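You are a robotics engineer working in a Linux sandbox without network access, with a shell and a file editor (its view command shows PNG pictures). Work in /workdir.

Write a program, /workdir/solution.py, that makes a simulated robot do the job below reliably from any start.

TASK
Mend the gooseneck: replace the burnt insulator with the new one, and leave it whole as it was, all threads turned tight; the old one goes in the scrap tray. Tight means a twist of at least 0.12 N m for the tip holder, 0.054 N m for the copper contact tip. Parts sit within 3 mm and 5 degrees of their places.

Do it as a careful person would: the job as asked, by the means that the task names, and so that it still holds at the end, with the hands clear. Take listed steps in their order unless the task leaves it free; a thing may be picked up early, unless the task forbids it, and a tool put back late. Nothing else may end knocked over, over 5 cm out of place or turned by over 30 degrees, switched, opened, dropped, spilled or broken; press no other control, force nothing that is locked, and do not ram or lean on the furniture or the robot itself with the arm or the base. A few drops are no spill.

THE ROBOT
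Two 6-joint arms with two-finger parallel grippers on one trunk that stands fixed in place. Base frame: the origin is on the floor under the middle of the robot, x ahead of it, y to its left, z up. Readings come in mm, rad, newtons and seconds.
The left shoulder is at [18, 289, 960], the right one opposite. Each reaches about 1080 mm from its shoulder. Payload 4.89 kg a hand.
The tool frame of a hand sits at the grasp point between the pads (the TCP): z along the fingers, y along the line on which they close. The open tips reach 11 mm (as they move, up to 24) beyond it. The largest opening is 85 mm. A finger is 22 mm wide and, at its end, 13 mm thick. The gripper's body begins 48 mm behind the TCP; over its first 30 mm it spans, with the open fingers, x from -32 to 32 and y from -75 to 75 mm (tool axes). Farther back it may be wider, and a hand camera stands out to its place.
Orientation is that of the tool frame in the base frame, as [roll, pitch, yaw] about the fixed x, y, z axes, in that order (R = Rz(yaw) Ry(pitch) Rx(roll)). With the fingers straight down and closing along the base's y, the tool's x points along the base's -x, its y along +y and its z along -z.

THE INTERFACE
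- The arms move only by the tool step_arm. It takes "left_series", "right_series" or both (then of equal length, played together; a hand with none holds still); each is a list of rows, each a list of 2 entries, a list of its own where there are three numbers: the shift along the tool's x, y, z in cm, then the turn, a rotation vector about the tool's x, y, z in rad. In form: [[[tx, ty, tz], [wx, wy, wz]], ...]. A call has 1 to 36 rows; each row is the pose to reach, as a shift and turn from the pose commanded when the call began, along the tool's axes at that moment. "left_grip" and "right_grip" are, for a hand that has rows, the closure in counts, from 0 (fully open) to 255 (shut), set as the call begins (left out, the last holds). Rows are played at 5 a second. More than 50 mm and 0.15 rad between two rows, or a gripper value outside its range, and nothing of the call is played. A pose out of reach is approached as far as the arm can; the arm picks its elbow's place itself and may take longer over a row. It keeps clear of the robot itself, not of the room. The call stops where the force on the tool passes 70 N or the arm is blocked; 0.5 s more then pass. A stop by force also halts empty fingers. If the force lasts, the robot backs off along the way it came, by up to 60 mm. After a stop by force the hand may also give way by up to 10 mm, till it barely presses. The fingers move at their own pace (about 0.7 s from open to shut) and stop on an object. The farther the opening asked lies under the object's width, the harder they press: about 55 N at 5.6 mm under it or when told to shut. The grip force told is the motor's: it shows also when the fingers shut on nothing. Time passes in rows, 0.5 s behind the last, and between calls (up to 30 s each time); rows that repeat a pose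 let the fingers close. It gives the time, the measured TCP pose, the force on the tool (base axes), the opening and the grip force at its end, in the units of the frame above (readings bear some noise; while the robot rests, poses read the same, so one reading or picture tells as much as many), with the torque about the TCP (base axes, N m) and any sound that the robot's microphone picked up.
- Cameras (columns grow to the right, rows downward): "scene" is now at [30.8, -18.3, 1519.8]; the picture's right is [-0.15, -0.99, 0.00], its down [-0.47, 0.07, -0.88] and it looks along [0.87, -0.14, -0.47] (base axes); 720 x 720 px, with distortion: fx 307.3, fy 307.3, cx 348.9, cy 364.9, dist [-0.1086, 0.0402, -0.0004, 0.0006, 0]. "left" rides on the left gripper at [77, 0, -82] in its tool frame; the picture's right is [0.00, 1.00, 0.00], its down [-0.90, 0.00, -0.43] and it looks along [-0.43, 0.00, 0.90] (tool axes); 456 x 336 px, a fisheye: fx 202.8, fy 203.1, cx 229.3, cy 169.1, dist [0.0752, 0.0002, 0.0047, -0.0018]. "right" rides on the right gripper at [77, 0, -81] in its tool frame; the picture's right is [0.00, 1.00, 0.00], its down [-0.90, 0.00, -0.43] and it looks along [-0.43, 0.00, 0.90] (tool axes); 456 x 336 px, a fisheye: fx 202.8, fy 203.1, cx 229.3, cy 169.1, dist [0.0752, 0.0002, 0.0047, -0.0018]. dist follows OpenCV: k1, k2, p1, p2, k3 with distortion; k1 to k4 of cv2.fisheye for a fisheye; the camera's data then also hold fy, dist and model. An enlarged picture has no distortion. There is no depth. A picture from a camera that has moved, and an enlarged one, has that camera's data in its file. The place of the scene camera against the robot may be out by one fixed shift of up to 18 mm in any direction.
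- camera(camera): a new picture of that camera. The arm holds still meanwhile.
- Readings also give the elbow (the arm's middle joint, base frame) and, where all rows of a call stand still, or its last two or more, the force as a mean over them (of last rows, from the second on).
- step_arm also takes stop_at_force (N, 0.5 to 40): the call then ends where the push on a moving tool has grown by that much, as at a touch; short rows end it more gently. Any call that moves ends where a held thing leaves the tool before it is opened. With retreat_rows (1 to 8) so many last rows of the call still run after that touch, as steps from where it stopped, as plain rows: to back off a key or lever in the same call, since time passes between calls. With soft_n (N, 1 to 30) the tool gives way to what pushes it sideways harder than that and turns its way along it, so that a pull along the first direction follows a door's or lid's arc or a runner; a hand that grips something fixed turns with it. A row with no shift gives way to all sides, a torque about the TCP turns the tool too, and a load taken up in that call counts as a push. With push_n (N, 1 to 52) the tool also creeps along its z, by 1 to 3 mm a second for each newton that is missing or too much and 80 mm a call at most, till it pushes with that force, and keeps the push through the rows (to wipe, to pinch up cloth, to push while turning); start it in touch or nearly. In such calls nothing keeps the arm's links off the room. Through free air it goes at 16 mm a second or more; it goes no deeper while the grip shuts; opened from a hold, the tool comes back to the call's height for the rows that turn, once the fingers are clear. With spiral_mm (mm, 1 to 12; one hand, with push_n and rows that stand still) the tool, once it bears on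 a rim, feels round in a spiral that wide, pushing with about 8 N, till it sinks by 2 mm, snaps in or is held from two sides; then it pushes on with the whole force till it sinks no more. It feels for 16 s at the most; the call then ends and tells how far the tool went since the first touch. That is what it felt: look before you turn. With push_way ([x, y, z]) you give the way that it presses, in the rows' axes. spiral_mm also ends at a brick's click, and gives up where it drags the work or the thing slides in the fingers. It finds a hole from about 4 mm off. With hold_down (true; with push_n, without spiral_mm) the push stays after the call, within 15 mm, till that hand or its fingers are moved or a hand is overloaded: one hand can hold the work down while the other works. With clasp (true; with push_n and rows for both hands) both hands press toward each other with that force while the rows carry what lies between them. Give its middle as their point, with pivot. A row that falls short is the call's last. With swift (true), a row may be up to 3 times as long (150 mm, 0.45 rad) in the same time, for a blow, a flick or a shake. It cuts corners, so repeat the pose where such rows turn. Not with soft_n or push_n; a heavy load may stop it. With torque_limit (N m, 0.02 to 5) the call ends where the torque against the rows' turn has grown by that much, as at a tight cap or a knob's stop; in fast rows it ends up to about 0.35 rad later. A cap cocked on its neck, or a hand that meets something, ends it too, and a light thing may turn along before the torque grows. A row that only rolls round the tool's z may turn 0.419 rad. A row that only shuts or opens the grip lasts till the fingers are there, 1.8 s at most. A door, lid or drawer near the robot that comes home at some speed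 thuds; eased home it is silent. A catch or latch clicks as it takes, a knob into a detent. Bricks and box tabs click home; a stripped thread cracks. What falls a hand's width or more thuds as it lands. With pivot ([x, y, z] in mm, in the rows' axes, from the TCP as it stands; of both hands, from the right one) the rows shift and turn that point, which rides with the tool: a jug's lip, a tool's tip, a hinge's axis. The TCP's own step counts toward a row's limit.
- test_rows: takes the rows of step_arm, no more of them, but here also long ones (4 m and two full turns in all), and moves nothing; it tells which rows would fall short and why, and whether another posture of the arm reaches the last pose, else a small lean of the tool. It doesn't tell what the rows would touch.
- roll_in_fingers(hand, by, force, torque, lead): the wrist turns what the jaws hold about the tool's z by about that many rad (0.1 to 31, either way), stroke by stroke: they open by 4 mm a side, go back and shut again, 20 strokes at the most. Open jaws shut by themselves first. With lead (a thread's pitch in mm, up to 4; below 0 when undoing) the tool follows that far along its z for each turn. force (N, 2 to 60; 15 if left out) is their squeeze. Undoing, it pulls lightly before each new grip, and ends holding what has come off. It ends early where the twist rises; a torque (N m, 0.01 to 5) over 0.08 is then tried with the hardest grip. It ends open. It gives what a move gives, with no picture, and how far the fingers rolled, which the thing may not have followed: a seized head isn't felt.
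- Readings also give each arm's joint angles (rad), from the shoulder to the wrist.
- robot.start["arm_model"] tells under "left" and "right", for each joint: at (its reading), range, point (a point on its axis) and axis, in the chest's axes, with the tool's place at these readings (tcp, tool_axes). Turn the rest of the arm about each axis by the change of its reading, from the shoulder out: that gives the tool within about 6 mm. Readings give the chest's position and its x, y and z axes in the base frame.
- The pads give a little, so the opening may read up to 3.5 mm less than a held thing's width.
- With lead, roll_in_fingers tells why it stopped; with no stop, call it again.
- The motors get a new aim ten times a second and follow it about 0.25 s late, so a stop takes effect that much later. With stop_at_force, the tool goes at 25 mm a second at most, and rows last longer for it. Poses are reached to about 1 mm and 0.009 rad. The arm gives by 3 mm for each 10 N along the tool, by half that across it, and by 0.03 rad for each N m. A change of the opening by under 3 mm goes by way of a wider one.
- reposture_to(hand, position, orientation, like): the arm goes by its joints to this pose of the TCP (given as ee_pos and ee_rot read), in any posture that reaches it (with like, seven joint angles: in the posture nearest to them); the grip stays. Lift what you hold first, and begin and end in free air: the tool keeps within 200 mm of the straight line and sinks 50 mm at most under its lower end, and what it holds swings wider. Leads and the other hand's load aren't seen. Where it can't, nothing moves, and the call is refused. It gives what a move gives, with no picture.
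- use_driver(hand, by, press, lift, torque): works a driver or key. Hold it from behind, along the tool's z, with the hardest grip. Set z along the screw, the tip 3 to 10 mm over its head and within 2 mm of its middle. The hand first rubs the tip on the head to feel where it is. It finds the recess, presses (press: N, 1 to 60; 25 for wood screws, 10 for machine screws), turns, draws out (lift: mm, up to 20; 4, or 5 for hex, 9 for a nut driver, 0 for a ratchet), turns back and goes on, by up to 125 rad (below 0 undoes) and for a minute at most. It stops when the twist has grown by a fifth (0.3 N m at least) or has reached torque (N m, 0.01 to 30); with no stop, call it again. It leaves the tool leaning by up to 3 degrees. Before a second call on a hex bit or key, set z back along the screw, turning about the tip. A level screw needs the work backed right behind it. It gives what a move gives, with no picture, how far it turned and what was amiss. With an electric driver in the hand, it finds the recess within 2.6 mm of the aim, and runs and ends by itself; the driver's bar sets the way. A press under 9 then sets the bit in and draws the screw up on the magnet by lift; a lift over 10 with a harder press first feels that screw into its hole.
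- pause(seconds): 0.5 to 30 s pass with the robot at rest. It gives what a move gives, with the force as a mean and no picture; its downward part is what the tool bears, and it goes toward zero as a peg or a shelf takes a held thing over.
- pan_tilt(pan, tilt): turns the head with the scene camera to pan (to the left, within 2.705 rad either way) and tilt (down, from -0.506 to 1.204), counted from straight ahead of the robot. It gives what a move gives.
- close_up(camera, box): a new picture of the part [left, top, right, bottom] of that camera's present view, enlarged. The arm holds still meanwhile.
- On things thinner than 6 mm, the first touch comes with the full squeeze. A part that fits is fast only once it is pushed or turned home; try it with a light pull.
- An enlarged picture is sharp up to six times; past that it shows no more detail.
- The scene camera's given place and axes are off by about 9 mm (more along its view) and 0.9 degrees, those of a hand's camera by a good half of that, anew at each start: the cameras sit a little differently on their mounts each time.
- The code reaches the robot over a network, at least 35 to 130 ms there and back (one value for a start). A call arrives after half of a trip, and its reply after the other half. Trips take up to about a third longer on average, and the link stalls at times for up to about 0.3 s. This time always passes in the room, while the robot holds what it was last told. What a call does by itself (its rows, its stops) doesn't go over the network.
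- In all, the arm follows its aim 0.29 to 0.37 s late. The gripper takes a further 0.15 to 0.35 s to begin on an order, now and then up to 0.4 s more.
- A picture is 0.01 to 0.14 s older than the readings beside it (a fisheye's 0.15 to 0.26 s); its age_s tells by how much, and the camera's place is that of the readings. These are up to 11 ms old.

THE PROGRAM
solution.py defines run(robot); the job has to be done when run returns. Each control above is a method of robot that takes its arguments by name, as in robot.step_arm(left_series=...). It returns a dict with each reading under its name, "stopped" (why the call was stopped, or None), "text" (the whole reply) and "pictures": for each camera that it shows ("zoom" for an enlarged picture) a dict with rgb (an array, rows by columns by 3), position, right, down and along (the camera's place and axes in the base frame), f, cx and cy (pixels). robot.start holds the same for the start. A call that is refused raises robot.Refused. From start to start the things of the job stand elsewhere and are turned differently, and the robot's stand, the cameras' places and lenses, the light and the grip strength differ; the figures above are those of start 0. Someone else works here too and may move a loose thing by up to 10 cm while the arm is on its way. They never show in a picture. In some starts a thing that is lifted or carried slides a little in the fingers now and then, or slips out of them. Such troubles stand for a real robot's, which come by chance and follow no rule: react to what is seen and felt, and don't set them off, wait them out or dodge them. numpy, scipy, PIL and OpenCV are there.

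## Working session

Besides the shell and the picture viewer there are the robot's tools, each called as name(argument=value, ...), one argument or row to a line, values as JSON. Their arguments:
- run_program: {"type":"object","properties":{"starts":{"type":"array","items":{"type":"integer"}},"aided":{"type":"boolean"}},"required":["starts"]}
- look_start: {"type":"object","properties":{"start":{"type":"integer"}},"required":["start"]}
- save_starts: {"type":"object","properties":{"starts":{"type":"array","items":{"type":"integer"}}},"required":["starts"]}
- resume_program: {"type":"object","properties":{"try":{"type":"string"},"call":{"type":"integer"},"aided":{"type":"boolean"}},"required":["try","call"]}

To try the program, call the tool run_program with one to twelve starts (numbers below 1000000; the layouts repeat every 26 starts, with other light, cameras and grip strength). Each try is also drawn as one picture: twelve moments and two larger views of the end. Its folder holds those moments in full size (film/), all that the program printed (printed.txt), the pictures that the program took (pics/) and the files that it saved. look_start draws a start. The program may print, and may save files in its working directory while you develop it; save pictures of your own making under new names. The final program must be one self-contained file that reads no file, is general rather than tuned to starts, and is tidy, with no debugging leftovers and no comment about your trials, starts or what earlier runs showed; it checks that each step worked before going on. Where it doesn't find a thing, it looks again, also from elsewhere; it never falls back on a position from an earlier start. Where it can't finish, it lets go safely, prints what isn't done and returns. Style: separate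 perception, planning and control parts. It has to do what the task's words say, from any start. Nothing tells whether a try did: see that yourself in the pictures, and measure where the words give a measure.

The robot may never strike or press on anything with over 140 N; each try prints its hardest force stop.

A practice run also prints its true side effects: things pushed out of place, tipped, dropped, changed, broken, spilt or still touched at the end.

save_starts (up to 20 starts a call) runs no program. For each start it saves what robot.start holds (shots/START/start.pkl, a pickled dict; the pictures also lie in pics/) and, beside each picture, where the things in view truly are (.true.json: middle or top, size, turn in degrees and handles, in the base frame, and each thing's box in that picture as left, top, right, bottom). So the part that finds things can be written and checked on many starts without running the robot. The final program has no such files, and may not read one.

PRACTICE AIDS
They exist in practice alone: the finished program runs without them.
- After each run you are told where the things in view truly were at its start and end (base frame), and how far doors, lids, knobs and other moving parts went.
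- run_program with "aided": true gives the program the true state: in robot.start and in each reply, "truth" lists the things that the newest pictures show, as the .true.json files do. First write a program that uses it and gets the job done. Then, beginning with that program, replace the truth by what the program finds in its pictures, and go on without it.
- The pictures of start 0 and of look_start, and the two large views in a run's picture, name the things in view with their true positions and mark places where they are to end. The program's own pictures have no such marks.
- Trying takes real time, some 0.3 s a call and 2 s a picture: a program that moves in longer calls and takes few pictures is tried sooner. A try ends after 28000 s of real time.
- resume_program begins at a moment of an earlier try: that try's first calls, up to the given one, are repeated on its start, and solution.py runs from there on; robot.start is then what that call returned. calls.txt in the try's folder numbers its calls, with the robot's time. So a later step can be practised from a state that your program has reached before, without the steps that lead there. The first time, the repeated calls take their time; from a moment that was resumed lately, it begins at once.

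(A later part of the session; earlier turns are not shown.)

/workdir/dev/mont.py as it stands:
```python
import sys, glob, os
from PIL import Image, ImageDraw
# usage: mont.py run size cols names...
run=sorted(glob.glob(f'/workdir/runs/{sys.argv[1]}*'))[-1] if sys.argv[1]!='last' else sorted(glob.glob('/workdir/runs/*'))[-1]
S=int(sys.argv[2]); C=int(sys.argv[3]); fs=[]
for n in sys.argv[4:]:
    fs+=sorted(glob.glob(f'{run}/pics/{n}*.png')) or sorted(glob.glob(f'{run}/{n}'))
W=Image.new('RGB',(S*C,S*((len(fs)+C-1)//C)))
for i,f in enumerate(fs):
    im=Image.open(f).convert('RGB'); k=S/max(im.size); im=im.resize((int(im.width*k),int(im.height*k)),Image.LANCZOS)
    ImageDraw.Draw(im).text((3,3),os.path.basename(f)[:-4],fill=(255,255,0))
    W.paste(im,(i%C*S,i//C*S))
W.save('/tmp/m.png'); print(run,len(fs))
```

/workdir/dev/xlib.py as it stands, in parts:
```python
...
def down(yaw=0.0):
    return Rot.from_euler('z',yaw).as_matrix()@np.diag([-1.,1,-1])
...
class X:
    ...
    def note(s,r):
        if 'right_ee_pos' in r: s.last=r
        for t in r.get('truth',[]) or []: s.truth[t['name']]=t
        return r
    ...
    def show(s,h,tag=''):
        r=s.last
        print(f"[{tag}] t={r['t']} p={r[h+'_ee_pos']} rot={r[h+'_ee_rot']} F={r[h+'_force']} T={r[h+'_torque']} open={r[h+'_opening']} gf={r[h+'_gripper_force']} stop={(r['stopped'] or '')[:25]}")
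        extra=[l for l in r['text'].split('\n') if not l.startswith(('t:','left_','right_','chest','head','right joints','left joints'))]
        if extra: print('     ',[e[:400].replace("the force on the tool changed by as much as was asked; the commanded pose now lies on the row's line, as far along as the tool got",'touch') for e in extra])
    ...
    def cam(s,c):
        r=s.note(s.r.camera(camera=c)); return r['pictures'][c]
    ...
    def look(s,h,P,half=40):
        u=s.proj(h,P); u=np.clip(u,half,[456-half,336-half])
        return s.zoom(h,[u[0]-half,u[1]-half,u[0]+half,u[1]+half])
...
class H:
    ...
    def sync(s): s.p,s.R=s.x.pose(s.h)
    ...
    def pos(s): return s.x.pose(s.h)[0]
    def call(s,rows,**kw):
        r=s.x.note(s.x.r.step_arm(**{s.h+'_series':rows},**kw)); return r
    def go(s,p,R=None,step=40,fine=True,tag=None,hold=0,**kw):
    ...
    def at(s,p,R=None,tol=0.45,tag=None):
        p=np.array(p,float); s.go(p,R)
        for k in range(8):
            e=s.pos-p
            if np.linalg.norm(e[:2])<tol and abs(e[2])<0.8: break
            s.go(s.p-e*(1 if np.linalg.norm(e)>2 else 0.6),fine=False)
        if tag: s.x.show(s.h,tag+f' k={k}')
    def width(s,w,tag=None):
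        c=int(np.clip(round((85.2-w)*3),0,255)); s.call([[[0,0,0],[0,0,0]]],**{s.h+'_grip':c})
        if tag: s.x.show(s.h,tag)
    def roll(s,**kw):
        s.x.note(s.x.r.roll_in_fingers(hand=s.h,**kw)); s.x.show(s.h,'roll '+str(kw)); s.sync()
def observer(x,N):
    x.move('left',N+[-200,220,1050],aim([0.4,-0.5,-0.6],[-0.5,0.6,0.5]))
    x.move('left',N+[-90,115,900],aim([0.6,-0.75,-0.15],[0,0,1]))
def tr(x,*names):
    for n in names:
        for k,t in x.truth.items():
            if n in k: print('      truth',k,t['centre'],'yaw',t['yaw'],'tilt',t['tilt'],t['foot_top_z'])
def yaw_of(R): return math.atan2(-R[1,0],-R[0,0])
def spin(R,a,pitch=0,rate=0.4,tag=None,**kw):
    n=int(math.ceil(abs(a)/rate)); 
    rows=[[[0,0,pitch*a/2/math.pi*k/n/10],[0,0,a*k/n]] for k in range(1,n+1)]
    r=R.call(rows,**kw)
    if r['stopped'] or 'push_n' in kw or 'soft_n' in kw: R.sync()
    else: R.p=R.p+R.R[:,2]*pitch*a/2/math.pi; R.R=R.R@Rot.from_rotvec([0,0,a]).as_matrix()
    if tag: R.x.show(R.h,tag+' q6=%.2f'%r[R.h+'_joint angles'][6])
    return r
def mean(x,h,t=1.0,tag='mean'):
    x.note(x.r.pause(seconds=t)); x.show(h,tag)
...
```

View /tmp/m.png

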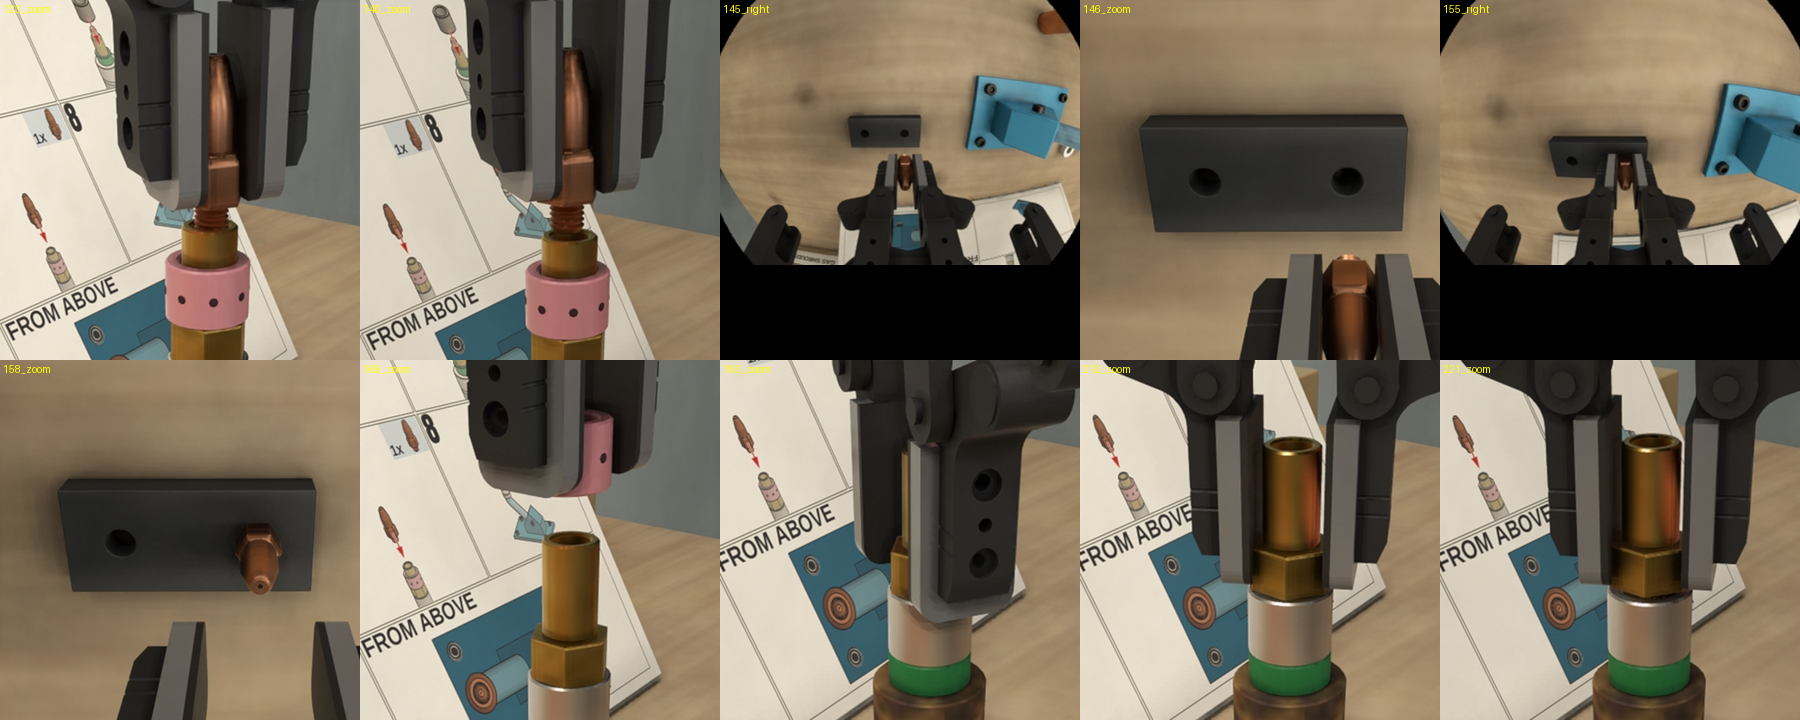

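```bash
cd /workdir; for d in runs/*; do echo $d $(stat -c '%y' $d/printed.txt | cut -c12-19) $(stat -c '%w' $d | cut -c12-19) $(tail -1 $d/calls.txt); done; ls -la --time-style=full-iso dev
```

```text
runs/001_start0 07:02:32 07:02:25 3 0.2 s close_up
runs/004_start1 07:12:06 07:11:12 25 33.4 s close_up
runs/005_start1 07:15:32 07:14:10 75 92.3 s test_rows
runs/006_start2 07:20:19 07:16:34 146 329.2 s step_arm
runs/007_start1 07:23:10 07:21:53 45 72.3 s close_up
runs/008_start1 07:28:09 07:24:31 44 216.8 s close_up
runs/009_start1 07:32:30 07:29:49 97 149.0 s close_up
runs/010_start1 07:39:10 07:34:25 184 273.4 s close_up
total 40
drwxr-xr-x 2 agent agent 4096 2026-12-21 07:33:53.902501008 +0000 .
drwxr-xr-x 7 agent agent 4096 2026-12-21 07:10:49.658453301 +0000 ..
-rw-r--r-- 1 agent agent 1038 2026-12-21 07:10:49.670453301 +0000 e1.py
-rw-r--r-- 1 agent agent 1263 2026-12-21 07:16:14.946464511 +0000 e2.py
-rw-r--r-- 1 agent agent  651 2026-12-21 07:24:05.518480729 +0000 e3.py
-rw-r--r-- 1 agent agent  774 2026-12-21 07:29:19.110491537 +0000 e4.py
-rw-r--r-- 1 agent agent 1295 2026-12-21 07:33:53.906501008 +0000 e5.py
-rw-r--r-- 1 agent agent  715 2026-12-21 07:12:36.330456977 +0000 mont.py
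-rw-r--r-- 1 agent agent 6706 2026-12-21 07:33:53.898501008 +0000 xlib.py
```

```bash
cd /workdir/dev; cat > e6.py <<'EOF'
def T(x,name):
    return np.array([t for k,t in x.truth.items() if name in k][0]['centre'],float)
def flat(P): return np.array([P[0],P[1],0.])
def over(R,P,z,yaw=0,hi=975):
    R.go([*R.p[:2],max(R.p[2],hi)],fine=False); R.go([P[0],P[1],max(hi,z)],down(yaw),fine=False); R.go([P[0],P[1],z])
def put(x,R,P,z,w,hi=975):
    over(R,P,z+5,hi=hi); R.go([P[0],P[1],z-5],step=1,stop_at_force=3); R.width(w+12)
def take(x,R,name,w,z):
    R.width(w+14); P=T(x,name); over(R,P,830); x.cam('right'); P=T(x,name); tr(x,name); R.at([P[0],P[1],z]); R.width(w-6,'took '+name)
def fit(x,R,N,name,zrim,zseat):
    over(R,N,zrim+6,hi=max(975,zrim+10)); R.at(N+Z*(zrim+4)); x.look('left',N+Z*(zrim-24),35); tr(x,name)
    R.go(N+Z*(zseat-3),step=1.5,stop_at_force=3,tag='fit '+name)
    if R.pos[2]>zseat+3:
        R.call([[[0,0,0],[0,0,0]]]*3,push_n=5,spiral_mm=3); x.show('right','spiral'); R.sync()
    tr(x,name)
def screw(x,R,N,w,pitch,name,lim):
    for k in range(8):
        if k: R.width(w+10); spin(R,-5.236); R.at(N+Z*R.pos[2]); R.width(w-6)
        r=spin(R,5.236,0,rate=0.2,push_n=3,torque_limit=lim,tag='in'); tr(x,name)
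        if r['stopped']: break
    for k in range(5): spin(R,0.025,rate=0.0125,hold=3,tag='more') if 0 else (spin(R,0.025,rate=0.0125),mean(x,'right',0.5))
    x.look('left',N+Z*(R.p[2]-24),35);tr(x,name)
    R.width(w+10)
def run(robot):
    x=X(robot); R=H(x,'right')
    N=np.array([790,-190,0.]); B=np.array([810,-420,0.])
    S=[N+[-120,-40-60*k,0] for k in range(6)]
    R.width(27); R.go(R.p,down(-2.618)); spin(R,0.0001)
    x.show('right','q'); print(x.last['right_joint angles'])
EOF
python3 - <<'EOF'
s=open('/workdir/dev/e6.py').read()
s=s[:s.index("    R.width(27); R.go(R.p,down(-2.618))")]+'''
    for k in range(8):
        R.width(27); spin(R,4.189); R.at(N+Z*R.p[2]); R.width(11); spin(R,-4.189,1.5,tag='stroke')
        p=R.p.copy(); z0=R.pos[2]; R.go(p+Z*3,fine=False,step=1.5,hold=2,tag='pull'); tr(x,'holder')
        if x.last['right_force'][2]>-2.5 and R.pos[2]-z0>1.5: break
        R.go(p,fine=False)
    R.go(N+Z*950,step=3); x.look('left',N+Z*905,35); tr(x,'holder')
    put(x,R,S[2]+[0,-10,0],765,17)
    for name,w,z,P in (('sleeve',20,905.7,S[3]+[0,-20,0]),('green',20,897.3,S[4]+[0,-30,0]),('burnt',27,883.5,S[0]+[0,130,0])):
        over(R,N,z+40); R.width(w+12); R.at(N+Z*z); R.width(w-6,'grip '+name); R.go(N+Z*(z+55),step=3,stop_at_force=15,tag='lift'); x.look('left',N+Z*890,45); tr(x,name)
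        put(x,R,P,765.5,w,hi=950); 
    take(x,R,'new',27,765.5); fit(x,R,N,'new',932,883.5); R.width(40); x.look('left',N+Z*880,45)
    take(x,R,'green',20,765.5); fit(x,R,N,'green',932,897.5); R.width(32)
    take(x,R,'sleeve',20,765.5); fit(x,R,N,'sleeve',932,905.5); R.width(32)
    over(R,T(x,'holder'),830); x.cam('right'); x.look('right',T(x,'holder'),40); tr(x,'holder')
'''
open('/workdir/dev/e6.py','w').write(s)
EOF
cat xlib.py e6.py > ../solution.py
```

```text
(no output)
```

resume_program(
  try="010_start1",
  call=184,
  aided=true,
)

```text
start 1: the program ran to its end; ended at 553 s after 172 calls; force stops 1, the hardest at 101 N; side effects: neck insulator old on the floor; neck insulator old was dropped, not set down; picture: runs/011_start1/film.png
truly, at the start (base frame, mm): new insulator middle [840.0, -123.0, 747.0], turned 68.0 degrees; long nozzle middle [790.0, -190.0, 916.0], turned -90.0 degrees; burnt insulator middle [790.0, -190.0, 865.0], turned -90.0 degrees; neck scrap top [790.0, 160.0, 744.0], turned -90.0 degrees
truly, at the end (base frame, mm): new insulator middle [790.0, -191.0, 865.0], turned 70.0 degrees; green seal ring middle [790.0, -190.0, 876.0], turned -90.0 degrees; steel sleeve middle [790.0, -190.0, 888.0], turned -90.0 degrees; gas diffuser middle [672.0, -290.0, 747.0], turned -90.0 degrees; tip holder middle [670.0, -359.0, 756.0], turned 29.0 degrees; copper contact tip middle [810.0, -398.0, 763.0], turned 116.0 degrees; long nozzle middle [670.0, -229.0, 784.0], turned -90.0 degrees; burnt insulator middle [695.0, -170.0, 13.0], turned 170.0 degrees; neck scrap top [790.0, 160.0, 744.0], turned -90.0 degrees; tip block middle [810.0, -420.0, 746.0], turned -90.0 degrees; scrap tray middle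 [790.0, 160.0, 756.0], turned -90.0 degrees; leaflet middle [1031.0, -285.0, 873.0], turned -87.0 degrees
-0.9, -0.5, -0.7] T=[0.0, -0.01, 0.01] open=27.4 gf=25.8 stop=stopped in row 26 (right 
      ['stops so far: 1, the hardest at 101 N', 'stopped in row 26 (right hand): touch']
[spiral] t=469.9 p=[789.7, -190.5, 883.6] rot=[3.138, 0.012, -3.138] F=[1.0, -0.3, 0.0] T=[0.0, -0.01, 0.02] open=27.0 gf=24.5 stop=stopped in row 3 (right h
      ['the right tool went since the first touch: [-0.9, -0.6, 0.1]', 'stops so far: 1, the hardest at 101 N', 'stopped in row 3 (right hand): it sank and bears again, or is held from two sides; the commanded pose is now the measured one']
      truth new insulator [790.0, -191.0, 865.0] yaw 70.0 tilt 0 [858.0, 872.0]
      truth green seal ring [671.0, -500.0, 744.0] yaw -90.0 tilt 0 [740.0, 748.0]
[took green] t=486.4 p=[670.8, -499.6, 766.0] rot=[3.14, 0.002, 3.138] F=[0.3, -0.1, -0.1] T=[-0.01, -0.03, 0.02] open=19.8 gf=25.8 stop=
      ['stops so far: 1, the hardest at 101 N']
      truth green seal ring [789.0, -190.0, 915.0] yaw -90.0 tilt 0 [911.0, 919.0]
[fit green] t=507.5 p=[790.0, -190.8, 898.1] rot=[3.14, 0.002, 3.138] F=[0.3, 0.1, 0.8] T=[0.01, -0.01, 0.0] open=19.8 gf=26.3 stop=stopped in row 29 (right 
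      ['stops so far: 1, the hardest at 101 N', 'stopped in row 29 (right hand): touch']
      truth green seal ring [790.0, -191.0, 876.0] yaw -90.0 tilt 0 [872.0, 880.0]
      truth steel sleeve [669.0, -430.0, 748.0] yaw -90.0 tilt 0 [740.0, 756.0]
[took sleeve] t=527.3 p=[669.5, -429.5, 766.0] rot=[-3.138, -0.002, -3.136] F=[-0.1, -0.3, -0.8] T=[-0.01, 0.02, -0.01] open=20.0 gf=25.3 stop=
      ['stops so far: 1, the hardest at 101 N']
      truth steel sleeve [790.0, -190.0, 919.0] yaw -90.0 tilt 0 [911.0, 927.0]
[fit sleeve] t=538.6 p=[789.9, -189.7, 909.5] rot=[-3.136, -0.002, -3.136] F=[0.4, -3.5, -1.6] T=[-0.02, -0.04, 0.01] open=20.0 gf=25.8 stop=stopped in row 20 (right 
      ['stops so far: 1, the hardest at 101 N', 'stopped in row 20 (right hand): touch']
[spiral] t=546.2 p=[790.1, -190.1, 905.9] rot=[-3.142, 0.002, 3.141] F=[0.1, -2.4, 0.6] T=[-0.03, 0.0, 0.0] open=20.0 gf=25.9 stop=stopped in row 3 (right h
      ['the right tool went since the first touch: [0.0, -0.2, 0.0]', 'stops so far: 1, the hardest at 101 N', 'stopped in row 3 (right hand): it sank and bears again, or is held from two sides; the commanded pose is now the measured one']
      truth steel sleeve [790.0, -190.0, 888.0] yaw -90.0 tilt 1 [880.0, 896.0]
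      truth tip holder [670.0, -359.0, 756.0] yaw 29.0 tilt 0 [740.0, 772.0]
```

```bash
cd /workdir; d=$(ls -d runs/* | tail -1); tail -1 $d/calls.txt; grep -v "touch'\]" $d/printed.txt | cut -c1-170 | head -42;  python3 dev/mont.py last 300 6 '*zoom'
```

```text
356 553.1 s close_up
[stroke q6=-1.96] t=286.4 p=[790.1, -190.3, 932.7] rot=[3.138, -0.005, -1.053] F=[-1.2, -3.8, 6.7] T=[-0.05, 0.03, 0.0] open=12.6 gf=10.3 stop=
[pull] t=287.9 p=[790.1, -190.3, 932.7] rot=[3.138, -0.005, -1.051] F=[-1.0, -2.0, -0.4] T=[-0.02, -0.02, 0.01] open=12.6 gf=10.5 stop=
      truth tip holder [790.0, -190.0, 915.0] yaw -90.0 tilt 0 [899.0, 931.0]
[stroke q6=-1.97] t=299.7 p=[790.2, -190.7, 933.4] rot=[3.141, 0.001, -1.047] F=[0.8, 0.0, 4.7] T=[-0.01, 0.02, -0.05] open=12.8 gf=8.0 stop=
[pull] t=301.2 p=[790.3, -190.7, 933.5] rot=[3.138, 0.002, -1.047] F=[-3.4, -0.6, 0.0] T=[-0.01, 0.03, 0.01] open=12.8 gf=8.6 stop=
      truth tip holder [790.0, -190.0, 915.0] yaw 150.0 tilt 0 [899.0, 931.0]
[stroke q6=-1.97] t=316.8 p=[790.0, -190.3, 932.5] rot=[3.14, 0.002, -1.045] F=[0.1, 0.2, 0.4] T=[0.0, -0.02, -0.01] open=16.9 gf=26.2 stop=
[pull] t=318.3 p=[790.0, -190.3, 932.5] rot=[3.14, 0.002, -1.045] F=[0.3, 0.1, -5.5] T=[0.01, -0.01, 0.03] open=16.9 gf=26.0 stop=
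      truth tip holder [790.0, -190.0, 916.0] yaw 30.0 tilt 0 [900.0, 932.0]
[stroke q6=-1.97] t=329.2 p=[790.4, -190.8, 935.1] rot=[3.141, 0.005, -1.051] F=[-1.9, 2.0, 3.7] T=[0.03, 0.07, -0.01] open=13.1 gf=10.3 stop=
[pull] t=330.7 p=[790.4, -190.8, 935.1] rot=[3.14, 0.004, -1.049] F=[-0.1, 1.4, -3.1] T=[0.02, -0.01, 0.01] open=13.1 gf=10.5 stop=
      truth tip holder [790.0, -190.0, 917.0] yaw -91.0 tilt 0 [901.0, 933.0]
[stroke q6=-1.97] t=341.8 p=[789.8, -190.4, 934.2] rot=[3.14, -0.002, -1.045] F=[0.1, 0.9, 0.5] T=[0.01, 0.05, 0.01] open=17.2 gf=26.6 stop=
[pull] t=343.3 p=[789.6, -190.3, 936.7] rot=[3.14, -0.002, -1.047] F=[0.2, -0.2, 0.6] T=[-0.02, -0.02, 0.0] open=17.2 gf=25.6 stop=
      truth tip holder [789.0, -190.0, 921.0] yaw 150.0 tilt 0 [905.0, 937.0]
      truth tip holder [790.0, -190.0, 934.0] yaw 150.0 tilt 0 [918.0, 950.0]
[None] t=353.4 p=[670.4, -359.8, 771.5] rot=[-3.14, 0.0, 3.136] F=[-0.1, 0.1, -0.2] T=[-0.02, -0.01, 0.01] open=16.8 gf=25.4 stop=stopped in row 3 (right h
[grip sleeve] t=369.1 p=[790.1, -190.0, 905.9] rot=[3.14, -0.003, -3.138] F=[0.1, -0.5, 0.4] T=[0.01, -0.02, 0.01] open=20.0 gf=26.2 stop=
[lift] t=373.6 p=[788.5, -191.2, 961.1] rot=[3.14, -0.003, -3.138] F=[0.3, -0.3, 0.0] T=[0.04, 0.04, -0.02] open=20.0 gf=26.0 stop=
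      truth steel sleeve [789.0, -191.0, 944.0] yaw -90.0 tilt 0 [935.0, 952.0]
[None] t=381.0 p=[669.2, -430.2, 766.0] rot=[3.14, -0.003, -3.138] F=[0.3, -0.8, 0.9] T=[-0.03, -0.02, 0.02] open=20.0 gf=25.9 stop=stopped in row 7 (right h
[grip green] t=395.3 p=[789.9, -190.0, 897.9] rot=[3.142, 0.001, -3.14] F=[-0.4, -0.5, 1.0] T=[-0.02, 0.03, -0.02] open=19.7 gf=25.8 stop=
[lift] t=399.8 p=[789.9, -191.0, 953.9] rot=[3.142, 0.003, -3.14] F=[-0.5, -0.2, -0.1] T=[0.0, 0.01, 0.03] open=19.7 gf=26.1 stop=
      truth green seal ring [790.0, -191.0, 932.0] yaw -90.0 tilt 0 [928.0, 936.0]
[None] t=407.9 p=[670.5, -500.2, 765.9] rot=[3.142, 0.001, -3.14] F=[-1.0, -0.2, 1.4] T=[0.0, 0.03, 0.02] open=19.7 gf=26.2 stop=stopped in row 9 (right h
[grip burnt] t=427.8 p=[789.3, -190.2, 883.4] rot=[-3.142, 0.002, 3.135] F=[0.6, 0.6, 0.3] T=[0.02, 0.01, 0.02] open=28.0 gf=34.4 stop=
[lift] t=432.3 p=[790.5, -190.6, 938.1] rot=[-3.142, 0.004, 3.135] F=[0.6, 0.3, 0.3] T=[0.03, 0.02, 0.0] open=28.0 gf=34.6 stop=
      truth burnt insulator [791.0, -190.0, 920.0] yaw -90.0 tilt 0 [913.0, 927.0]
[None] t=436.1 p=[673.1, -97.3, 901.8] rot=[-3.124, 0.009, 3.136] F=[-0.1, 1.3, 2.5] T=[-0.06, 0.04, 0.0] open=28.0 gf=34.5 stop=stopped in row 4 (left ha
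      ['stops so far: 1, the hardest at 101 N', 'stopped in row 4 (left hand): the force on the tool passed its limit at 101 N (the readings are from after the stop) (han
[None] t=437.7 p=[672.8, -97.8, 901.0] rot=[-3.128, 0.008, 3.136] F=[1.3, -0.8, 1.0] T=[-0.03, 0.0, 0.0] open=28.0 gf=34.5 stop=stopped in row 5 (right h
      ['stops so far: 1, the hardest at 101 N', "stopped in row 5 (right hand): the force on the tool changed by as much as was asked (hand on the other arm); the command
      truth new insulator [840.0, -123.0, 747.0] yaw 68.0 tilt 0 [740.0, 754.0]
[took new] t=449.6 p=[840.0, -123.1, 765.6] rot=[3.14, 0.005, -3.138] F=[-0.5, 0.5, -0.1] T=[-0.03, -0.01, -0.02] open=27.4 gf=25.6 stop=
      ['stops so far: 1, the hardest at 101 N']
      truth new insulator [790.0, -190.0, 918.0] yaw 68.0 tilt 0 [911.0, 925.0]
[fit new] t=461.3 p=[790.0, -190.1, 900.1] rot=[3.14, 0.005, -3.138] F=[-0.9, -0.5, -0.7] T=[0.0, -0.01, 0.01] open=27.4 gf=25.8 stop=stopped in row 26 (right 
[spiral] t=469.9 p=[789.7, -190.5, 883.6] rot=[3.138, 0.012, -3.138] F=[1.0, -0.3, 0.0] T=[0.0, -0.01, 0.02] open=27.0 gf=24.5 stop=stopped in row 3 (right h
      ['the right tool went since the first touch: [-0.9, -0.6, 0.1]', 'stops so far: 1, the hardest at 101 N', 'stopped in row 3 (right hand): it sank and bears again, o
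      truth new insulator [790.0, -191.0, 865.0] yaw 70.0 tilt 0 [858.0, 872.0]
      truth green seal ring [671.0, -500.0, 744.0] yaw -90.0 tilt 0 [740.0, 748.0]
[took green] t=486.4 p=[670.8, -499.6, 766.0] rot=[3.14, 0.002, 3.138] F=[0.3, -0.1, -0.1] T=[-0.01, -0.03, 0.02] open=19.8 gf=25.8 stop=
/workdir/runs/011_start1 10
```

View /tmp/m.png

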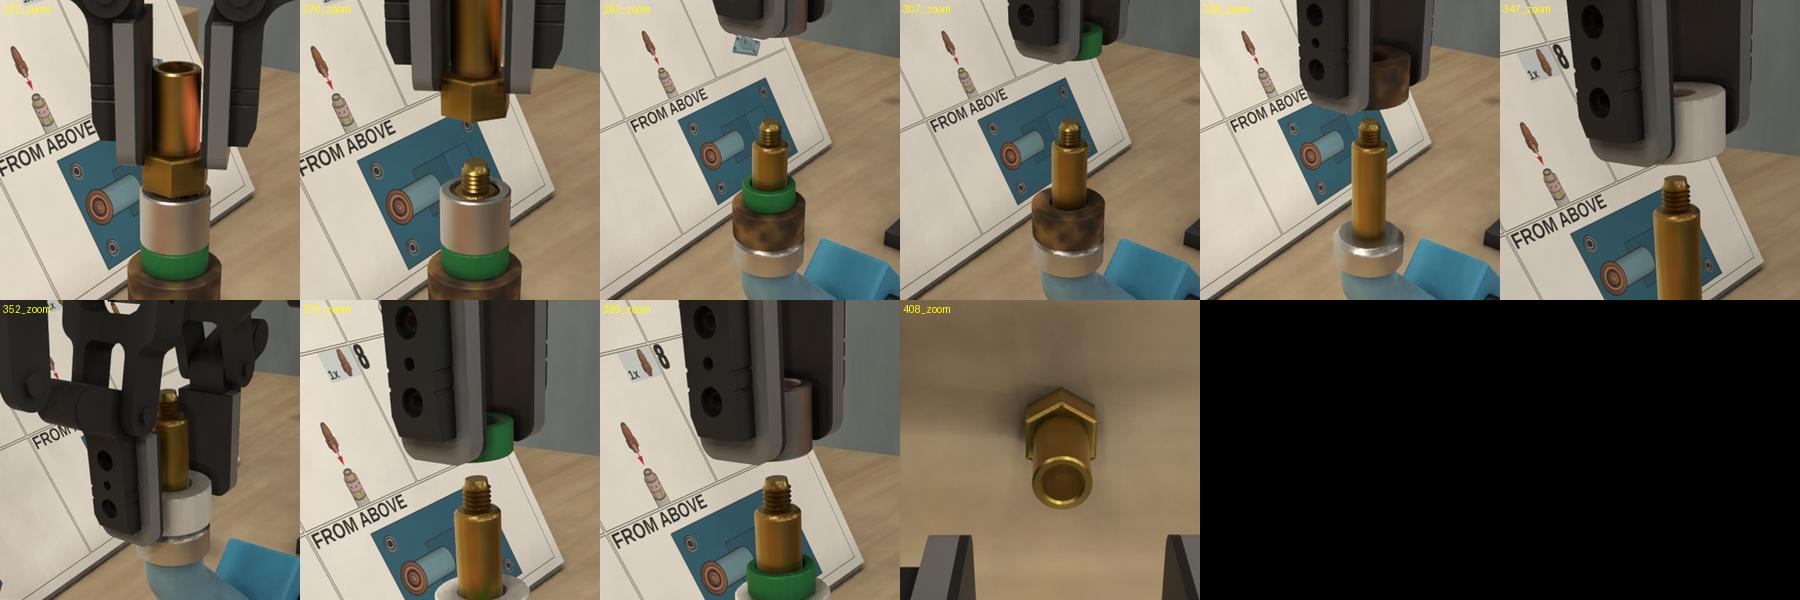

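```bash
cd /workdir/dev; python3 - <<'EOF'
s=open('e6.py').read()
s=s[:s.index("def screw(")]+'''
def tz(x,R,n=3):
    r=R.call([[[0,0,0],[0,0,0]]]*n); return r['right_torque'][2]
def curve(x,R,step,n,stop,tag):
    out=[]
    for k in range(n):
        r=R.call([[[0,0,0],[0,0,step/2]]]+[[[0,0,0],[0,0,step]]]*3); R.R=R.R@Rot.from_rotvec([0,0,step]).as_matrix()
        out.append(r['right_torque'][2])
        if 'heard' in r['text'] or r['stopped']: x.show('right','!')
        if abs(out[-1])>stop: break
    print(tag,'step',step,out,'F',r['right_force'],'open',r['right_opening'])
def undo(x,R,N,w,name):
    for k in range(8):
        if k: R.width(w+10); spin(R,5.236); R.at(N+Z*R.p[2]); R.width(w-6)
        spin(R,-5.236+(0.2 if k==0 else 0),1.25)
        if k<3: continue
        p=R.p.copy(); z0=R.pos[2]; R.go(p+Z*3,fine=False,step=1.5,hold=2,tag='pull')
        if x.last['right_force'][2]>-2.5 and R.pos[2]-z0>1.5: break
        R.go(p,fine=False)
    R.go(R.p+Z*10,step=3); x.cam('right'); tr(x,name)
def screw(x,R,N,w,name,lim,mode):
    R.at(N+Z*R.p[2]); R.go(R.p-Z*25,step=1,stop_at_force=3,tag='touch'); x.cam('right'); tr(x,name)
    R.width(w+10); R.go(R.p,down(-2.618-0.0 if 0 else yaw_of(R.R))) ; R.width(w-6)
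    for k in range(8):
        if k: R.width(w+10); spin(R,-5.236); R.at(N+Z*R.pos[2]); R.width(w-6)
        if mode==0 or k==0: r=spin(R,5.236,0,rate=0.2,push_n=3,torque_limit=lim,tag='in push')
        else: r=spin(R,5.236,1.25,rate=0.2,torque_limit=lim,tag='in')
        if r['stopped']: break
    x.cam('right'); tr(x,name)
def run(robot):
    x=X(robot); R=H(x,'right')
    N=flat(T(x,'nozzle')); B=N+[20,-230,0]; mode=int(N[1]!=-190)
    R.go(N+Z*1010,down()); R.width(40); R.at(N+Z*930); R.width(20)
    R.go(N+Z*1030,step=8); put(x,R,N+[-100,-120,0],798,27,hi=1030)
    R.go([*R.p[:2],1000]); R.go(N+Z*1000,down(-1.4)); R.go(N+Z*1000,down(-2.618)); R.width(22); R.at(N+Z*954)
    print('noise',[tz(x,R) for k in range(6)],[x.note(robot.pause(seconds=1))['right_torque'][2] for k in range(6)])
    R.width(6); curve(x,R,-0.025,8,1,'tip break'); undo(x,R,N,12,'copper')
    screw(x,R,N,12,'copper',0.05,mode)
    curve(x,R,0.03,25,0.7,'tip tighten'); x.cam('right'); tr(x,'copper')
    curve(x,R,-0.03,15,2,'tip loosen')
'''
open('e7.py','w').write(s)
EOF
cat xlib.py e7.py > ../solution.py
```

```text
(no output)
```

run_program(
  starts=[1,2,4],
  aided=true,
)

```text
start 1: the program ran to its end; ended at 270 s after 163 calls; force stops 0; side effects: neck tip is still touched; picture: runs/012_start1/film.png
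truly, at the start (base frame, mm): new insulator middle [840.0, -123.0, 747.0], turned 68.0 degrees; long nozzle middle [790.0, -190.0, 916.0], turned -90.0 degrees; burnt insulator middle [790.0, -190.0, 865.0], turned -90.0 degrees; neck scrap top [790.0, 160.0, 744.0], turned -90.0 degrees
truly, at the end (base frame, mm): new insulator middle [840.0, -123.0, 747.0], turned 68.0 degrees; green seal ring middle [790.0, -190.0, 876.0], turned -90.0 degrees; steel sleeve middle [790.0, -190.0, 888.0], turned -90.0 degrees; gas diffuser middle [789.0, -190.0, 913.0], turned -90.0 degrees; tip holder middle [790.0, -190.0, 912.0], turned -90.0 degrees; copper contact tip middle [790.0, -190.0, 941.0], turned -126.0 degrees; long nozzle middle [690.0, -310.0, 784.0], turned -90.0 degrees; burnt insulator middle [790.0, -190.0, 865.0], turned -90.0 degrees; neck scrap top [790.0, 160.0, 744.0], turned -90.0 degrees; leaflet middle [1031.0, -285.0, 873.0], turned -87.0 degrees; tip block middle [810.0, -420.0, 746.0], turned -90.0 degrees; scrap tray middle [790.0, 160.0, 756.0], turned -90.0 degrees
[None] t=21.6 p=[690.5, -309.5, 798.3] rot=[3.142, 0.002, 3.141] F=[-0.3, 0.4, -0.4] T=[0.02, 0.0, 0.03] open=27.3 gf=42.7 stop=stopped in row 8 (right h
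      ['stopped in row 8 (right hand): touch']
noise [0.03, -0.03, 0.0, 0.02, 0.02, 0.01] [0.0, -0.01, 0.02, 0.01, -0.01, -0.02]
tip break step -0.025 [-0.06, -0.09, -0.12, -0.11, -0.08, -0.09, -0.05, -0.07] F [2.8, -5.0, -0.4] open 12.4
[pull] t=120.1 p=[789.8, -190.2, 957.6] rot=[3.142, 0.0, -0.522] F=[1.0, -0.9, -8.3] T=[-0.03, 0.04, 0.01] open=12.5 gf=27.1 stop=
[pull] t=136.5 p=[789.8, -190.0, 963.3] rot=[-3.14, -0.002, -0.527] F=[-0.1, 0.2, 0.5] T=[-0.03, -0.01, 0.02] open=12.2 gf=27.6 stop=
      truth copper contact tip [789.0, -189.0, 957.0] yaw -30.0 tilt 0 [939.0, 976.0]
[touch] t=149.9 p=[790.2, -190.3, 959.6] rot=[-3.14, 0.0, -0.527] F=[0.5, -0.8, 0.2] T=[0.02, 0.01, 0.02] open=12.2 gf=27.5 stop=stopped in row 15 (right 
      ['stopped in row 15 (right hand): touch']
      truth copper contact tip [790.0, -190.0, 945.0] yaw -30.0 tilt 0 [926.0, 963.0]
[in push q6=2.75] t=160.2 p=[789.9, -190.3, 958.3] rot=[-3.14, -0.002, 0.522] F=[0.3, 2.8, 3.0] T=[0.03, 0.02, 0.02] open=12.2 gf=27.7 stop=
[in push q6=2.75] t=176.0 p=[789.3, -190.4, 956.0] rot=[3.14, 0.003, 0.524] F=[-0.5, -2.2, 3.2] T=[0.02, -0.04, 0.01] open=12.6 gf=27.0 stop=
[in push q6=2.75] t=193.2 p=[790.1, -190.3, 953.7] rot=[-3.14, -0.002, 0.526] F=[0.3, 0.8, 3.0] T=[-0.03, -0.02, 0.05] open=12.4 gf=28.1 stop=
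[in push q6=2.03] t=208.6 p=[789.9, -190.5, 951.7] rot=[-3.141, 0.0, 1.235] F=[-0.3, -0.6, 0.6] T=[-0.03, 0.0, -0.03] open=12.4 gf=28.3 stop=stopped in row 25 (right 
      ['stopped in row 25 (right hand): the torque grew by the amount asked; the commanded pose is now the measured one']
      truth copper contact tip [790.0, -190.0, 941.0] yaw -109.0 tilt 0 [922.0, 959.0]
tip tighten step 0.03 [0.01, -0.01, 0.0, 0.01, 0.02, 0.03, 0.01, -0.02, 0.02, 0.03, 0.03, -0.02, 0.05, 0.01, -0.01, 0.04, 0.0, 0.04, 0.01, 0.04, 0.04, 0.04, 0.01, 0.0, 0.05] F [-4.0, -1.0, 0.2] open 12.4
      truth copper contact tip [790.0, -190.0, 941.0] yaw -151.0 tilt 0 [922.0, 959.0]
tip loosen step -0.03 [-0.03, -0.02, 0.0, 0.01, -0.01, 0.01, 0.0, -0.02, -0.01, -0.01, -0.02, 0.0, -0.03, -0.04, 0.01] F [0.3, 2.8, 0.5] open 12.4

start 2: the program ran to its end; ended at 236 s after 144 calls; force stops 0; side effects: neck tip is still touched; picture: runs/012_start2/film.png
truly, at the start (base frame, mm): new insulator middle [759.0, -380.0, 747.0], turned -120.0 degrees; long nozzle middle [790.0, -40.0, 916.0], turned -90.0 degrees; burnt insulator middle [790.0, -40.0, 865.0], turned -90.0 degrees; neck scrap top [790.0, 310.0, 744.0], turned -90.0 degrees
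truly, at the end (base frame, mm): new insulator middle [759.0, -380.0, 747.0], turned -120.0 degrees; green seal ring middle [790.0, -40.0, 876.0], turned -90.0 degrees; steel sleeve middle [790.0, -40.0, 888.0], turned -90.0 degrees; gas diffuser middle [790.0, -40.0, 913.0], turned -90.0 degrees; tip holder middle [790.0, -40.0, 912.0], turned -90.0 degrees; copper contact tip middle [790.0, -40.0, 943.0], turned 150.0 degrees; long nozzle middle [690.0, -159.0, 784.0], turned -90.0 degrees; burnt insulator middle [790.0, -40.0, 865.0], turned -90.0 degrees; neck scrap top [790.0, 310.0, 744.0], turned -90.0 degrees; leaflet middle [1028.0, 97.0, 873.0], turned -85.0 degrees; tip block middle [810.0, -270.0, 746.0], turned -90.0 degrees; scrap tray middle [790.0, 310.0, 756.0], turned -90.0 degrees
[None] t=29.7 p=[689.8, -159.4, 798.3] rot=[-3.14, 0.0, 3.14] F=[0.2, 0.5, -2.4] T=[-0.01, 0.01, 0.02] open=27.2 gf=34.6 stop=stopped in row 7 (right h
      ['stopped in row 7 (right hand): touch']
noise [-0.01, 0.0, 0.01, -0.01, 0.01, -0.02] [0.01, 0.0, 0.01, 0.02, -0.02, 0.03]
tip break step -0.025 [-0.03, -0.1, -0.09, -0.09, -0.13, -0.07, -0.06, -0.06] F [3.4, 3.5, 2.2] open 12.2
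[pull] t=117.6 p=[790.7, -40.5, 955.1] rot=[3.138, -0.002, -0.518] F=[-0.4, -2.4, -5.2] T=[0.03, -0.07, 0.0] open=12.3 gf=28.3 stop=
[pull] t=135.7 p=[790.5, -40.1, 957.3] rot=[3.141, 0.004, -0.524] F=[-0.1, 0.3, 0.0] T=[0.01, 0.01, 0.0] open=12.3 gf=28.7 stop=
      truth copper contact tip [790.0, -39.0, 957.0] yaw -30.0 tilt 0 [939.0, 976.0]
[touch] t=143.0 p=[790.5, -40.5, 955.4] rot=[3.141, 0.004, -0.524] F=[0.2, 1.0, 0.0] T=[-0.02, -0.01, 0.01] open=12.3 gf=28.8 stop=stopped in row 15 (right 
      ['stopped in row 15 (right hand): touch']
      truth copper contact tip [790.0, -40.0, 945.0] yaw -30.0 tilt 0 [926.0, 963.0]
[in push q6=2.93] t=153.1 p=[790.1, -40.1, 954.4] rot=[-3.141, 0.0, 0.524] F=[-0.7, 0.2, 2.1] T=[-0.03, 0.01, 0.03] open=12.6 gf=28.3 stop=
[in q6=1.59] t=173.5 p=[789.8, -39.6, 951.8] rot=[-3.14, 0.002, 1.869] F=[-0.1, -0.5, 0.5] T=[-0.02, 0.06, -0.04] open=12.3 gf=27.4 stop=stopped in row 21 (right 
      ['stopped in row 21 (right hand): the torque grew by the amount asked; the commanded pose is now the measured one']
      truth copper contact tip [790.0, -40.0, 943.0] yaw 167.0 tilt 0 [924.0, 961.0]
tip tighten step 0.03 [0.04, 0.0, 0.04, 0.02, 0.04, 0.0, 0.02, 0.01, 0.0, 0.03, 0.01, 0.01, 0.03, 0.02, 0.04, 0.02, 0.0, 0.02, 0.0, 0.05, 0.02, 0.02, 0.03, 0.05, 0.04] F [4.0, 0.8, 0.2] open 12.3
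      truth copper contact tip [790.0, -40.0, 943.0] yaw 124.0 tilt 0 [924.0, 961.0]
tip loosen step -0.03 [0.0, 0.0, -0.03, -0.05, -0.05, 0.01, -0.02, -0.01, -0.02, -0.04, 0.02, -0.02, -0.01, -0.01, -0.01] F [-1.0, 0.3, -0.4] open 12.3

start 4: the program ran to its end; ended at 283 s after 161 calls; force stops 0; side effects: neck tip is still touched; picture: runs/012_start4/film.png
truly, at the start (base frame, mm): new insulator middle [792.0, -41.0, 747.0], turned -138.0 degrees; long nozzle middle [790.0, -90.0, 916.0], turned -90.0 degrees; burnt insulator middle [790.0, -90.0, 865.0], turned -90.0 degrees; neck scrap top [790.0, 260.0, 744.0], turned -90.0 degrees; tip block middle [810.0, -320.0, 746.0], turned -90.0 degrees
truly, at the end (base frame, mm): new insulator middle [792.0, -41.0, 747.0], turned -138.0 degrees; green seal ring middle [790.0, -90.0, 876.0], turned -90.0 degrees; steel sleeve middle [790.0, -90.0, 888.0], turned -90.0 degrees; gas diffuser middle [790.0, -90.0, 913.0], turned -90.0 degrees; tip holder middle [790.0, -90.0, 912.0], turned -90.0 degrees; copper contact tip middle [790.0, -90.0, 940.0], turned -7.0 degrees; long nozzle middle [690.0, -210.0, 784.0], turned -90.0 degrees; burnt insulator middle [790.0, -90.0, 865.0], turned -90.0 degrees; neck scrap top [790.0, 260.0, 744.0], turned -90.0 degrees; leaflet middle [1040.0, -10.0, 873.0], turned -94.0 degrees; tip block middle [810.0, -320.0, 746.0], turned -90.0 degrees; scrap tray middle [790.0, 260.0, 756.0], turned -90.0 degrees
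[None] t=21.9 p=[690.3, -210.2, 797.1] rot=[-3.141, 0.0, -3.142] F=[0.4, 0.0, -1.7] T=[0.04, 0.0, 0.02] open=27.1 gf=43.0 stop=stopped in row 9 (right h
      ['stopped in row 9 (right hand): touch']
noise [-0.01, 0.01, 0.07, 0.01, -0.02, -0.02] [0.0, -0.02, 0.03, 0.02, -0.02, 0.0]
tip break step -0.025 [-0.08, -0.09, -0.1, -0.1, -0.09, -0.1, -0.07, -0.09] F [0.4, -2.6, 3.2] open 12.6
[pull] t=120.6 p=[789.5, -89.9, 958.8] rot=[-3.14, 0.002, -0.524] F=[0.7, 0.8, -10.6] T=[-0.03, 0.02, 0.02] open=12.2 gf=28.4 stop=
[pull] t=136.2 p=[790.0, -89.3, 962.2] rot=[3.14, -0.002, -0.529] F=[-0.4, 0.7, -1.6] T=[0.01, 0.05, -0.01] open=12.5 gf=28.4 stop=
      truth copper contact tip [790.0, -90.0, 958.0] yaw -30.0 tilt 0 [940.0, 977.0]
[touch] t=142.5 p=[789.4, -89.4, 959.5] rot=[3.14, -0.002, -0.529] F=[-0.7, -0.1, 0.2] T=[-0.05, 0.03, 0.0] open=12.5 gf=27.3 stop=stopped in row 16 (right 
      ['stopped in row 16 (right hand): touch']
      truth copper contact tip [790.0, -90.0, 945.0] yaw -30.0 tilt 0 [926.0, 963.0]
[in push q6=2.88] t=153.4 p=[789.1, -90.4, 958.4] rot=[3.14, -0.004, 0.52] F=[-0.3, -2.3, 4.6] T=[-0.05, 0.0, -0.01] open=12.5 gf=27.9 stop=
[in q6=2.88] t=171.1 p=[790.2, -89.7, 955.3] rot=[-3.14, 0.005, 0.52] F=[-4.2, -4.8, 0.0] T=[-0.03, 0.03, 0.04] open=12.5 gf=28.0 stop=
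[in q6=2.88] t=190.1 p=[789.6, -90.1, 955.6] rot=[3.141, -0.005, 0.522] F=[2.6, 0.6, 2.0] T=[0.01, -0.07, -0.01] open=12.3 gf=27.7 stop=
[in q6=2.87] t=206.2 p=[790.3, -90.0, 954.0] rot=[-3.14, 0.0, 0.527] F=[1.3, -0.5, 0.3] T=[-0.03, -0.01, 0.0] open=12.4 gf=27.8 stop=
[in q6=1.64] t=221.3 p=[789.9, -89.6, 953.0] rot=[3.141, -0.002, 1.756] F=[-0.2, 0.5, 0.5] T=[0.01, -0.03, -0.02] open=12.6 gf=27.7 stop=stopped in row 23 (right 
      ['stopped in row 23 (right hand): the torque grew by the amount asked; the commanded pose is now the measured one']
      truth copper contact tip [790.0, -90.0, 940.0] yaw -19.0 tilt 0 [921.0, 958.0]
tip tighten step 0.03 [0.11, 0.07, 0.04, 0.07, 0.11, 0.08, 0.07, 0.07, 0.21, 0.24, 0.25, 0.22, 0.25, 0.27, 0.23, 0.23, 0.25, 0.23, 0.21, 0.15, 0.21, 0.15, 0.16, 0.12, 0.17] F [0.5, 0.4, -0.7] open 14.2
      truth copper contact tip [790.0, -90.0, 940.0] yaw -32.0 tilt 0 [921.0, 958.0]
tip loosen step -0.03 [-0.1, -0.11, -0.1, -0.08, -0.08, -0.08, -0.09, -0.04, -0.08, 0.01, 0.01, -0.03, -0.06, -0.02, -0.09] F [2.8, -0.9, 0.5] open 14.2
```

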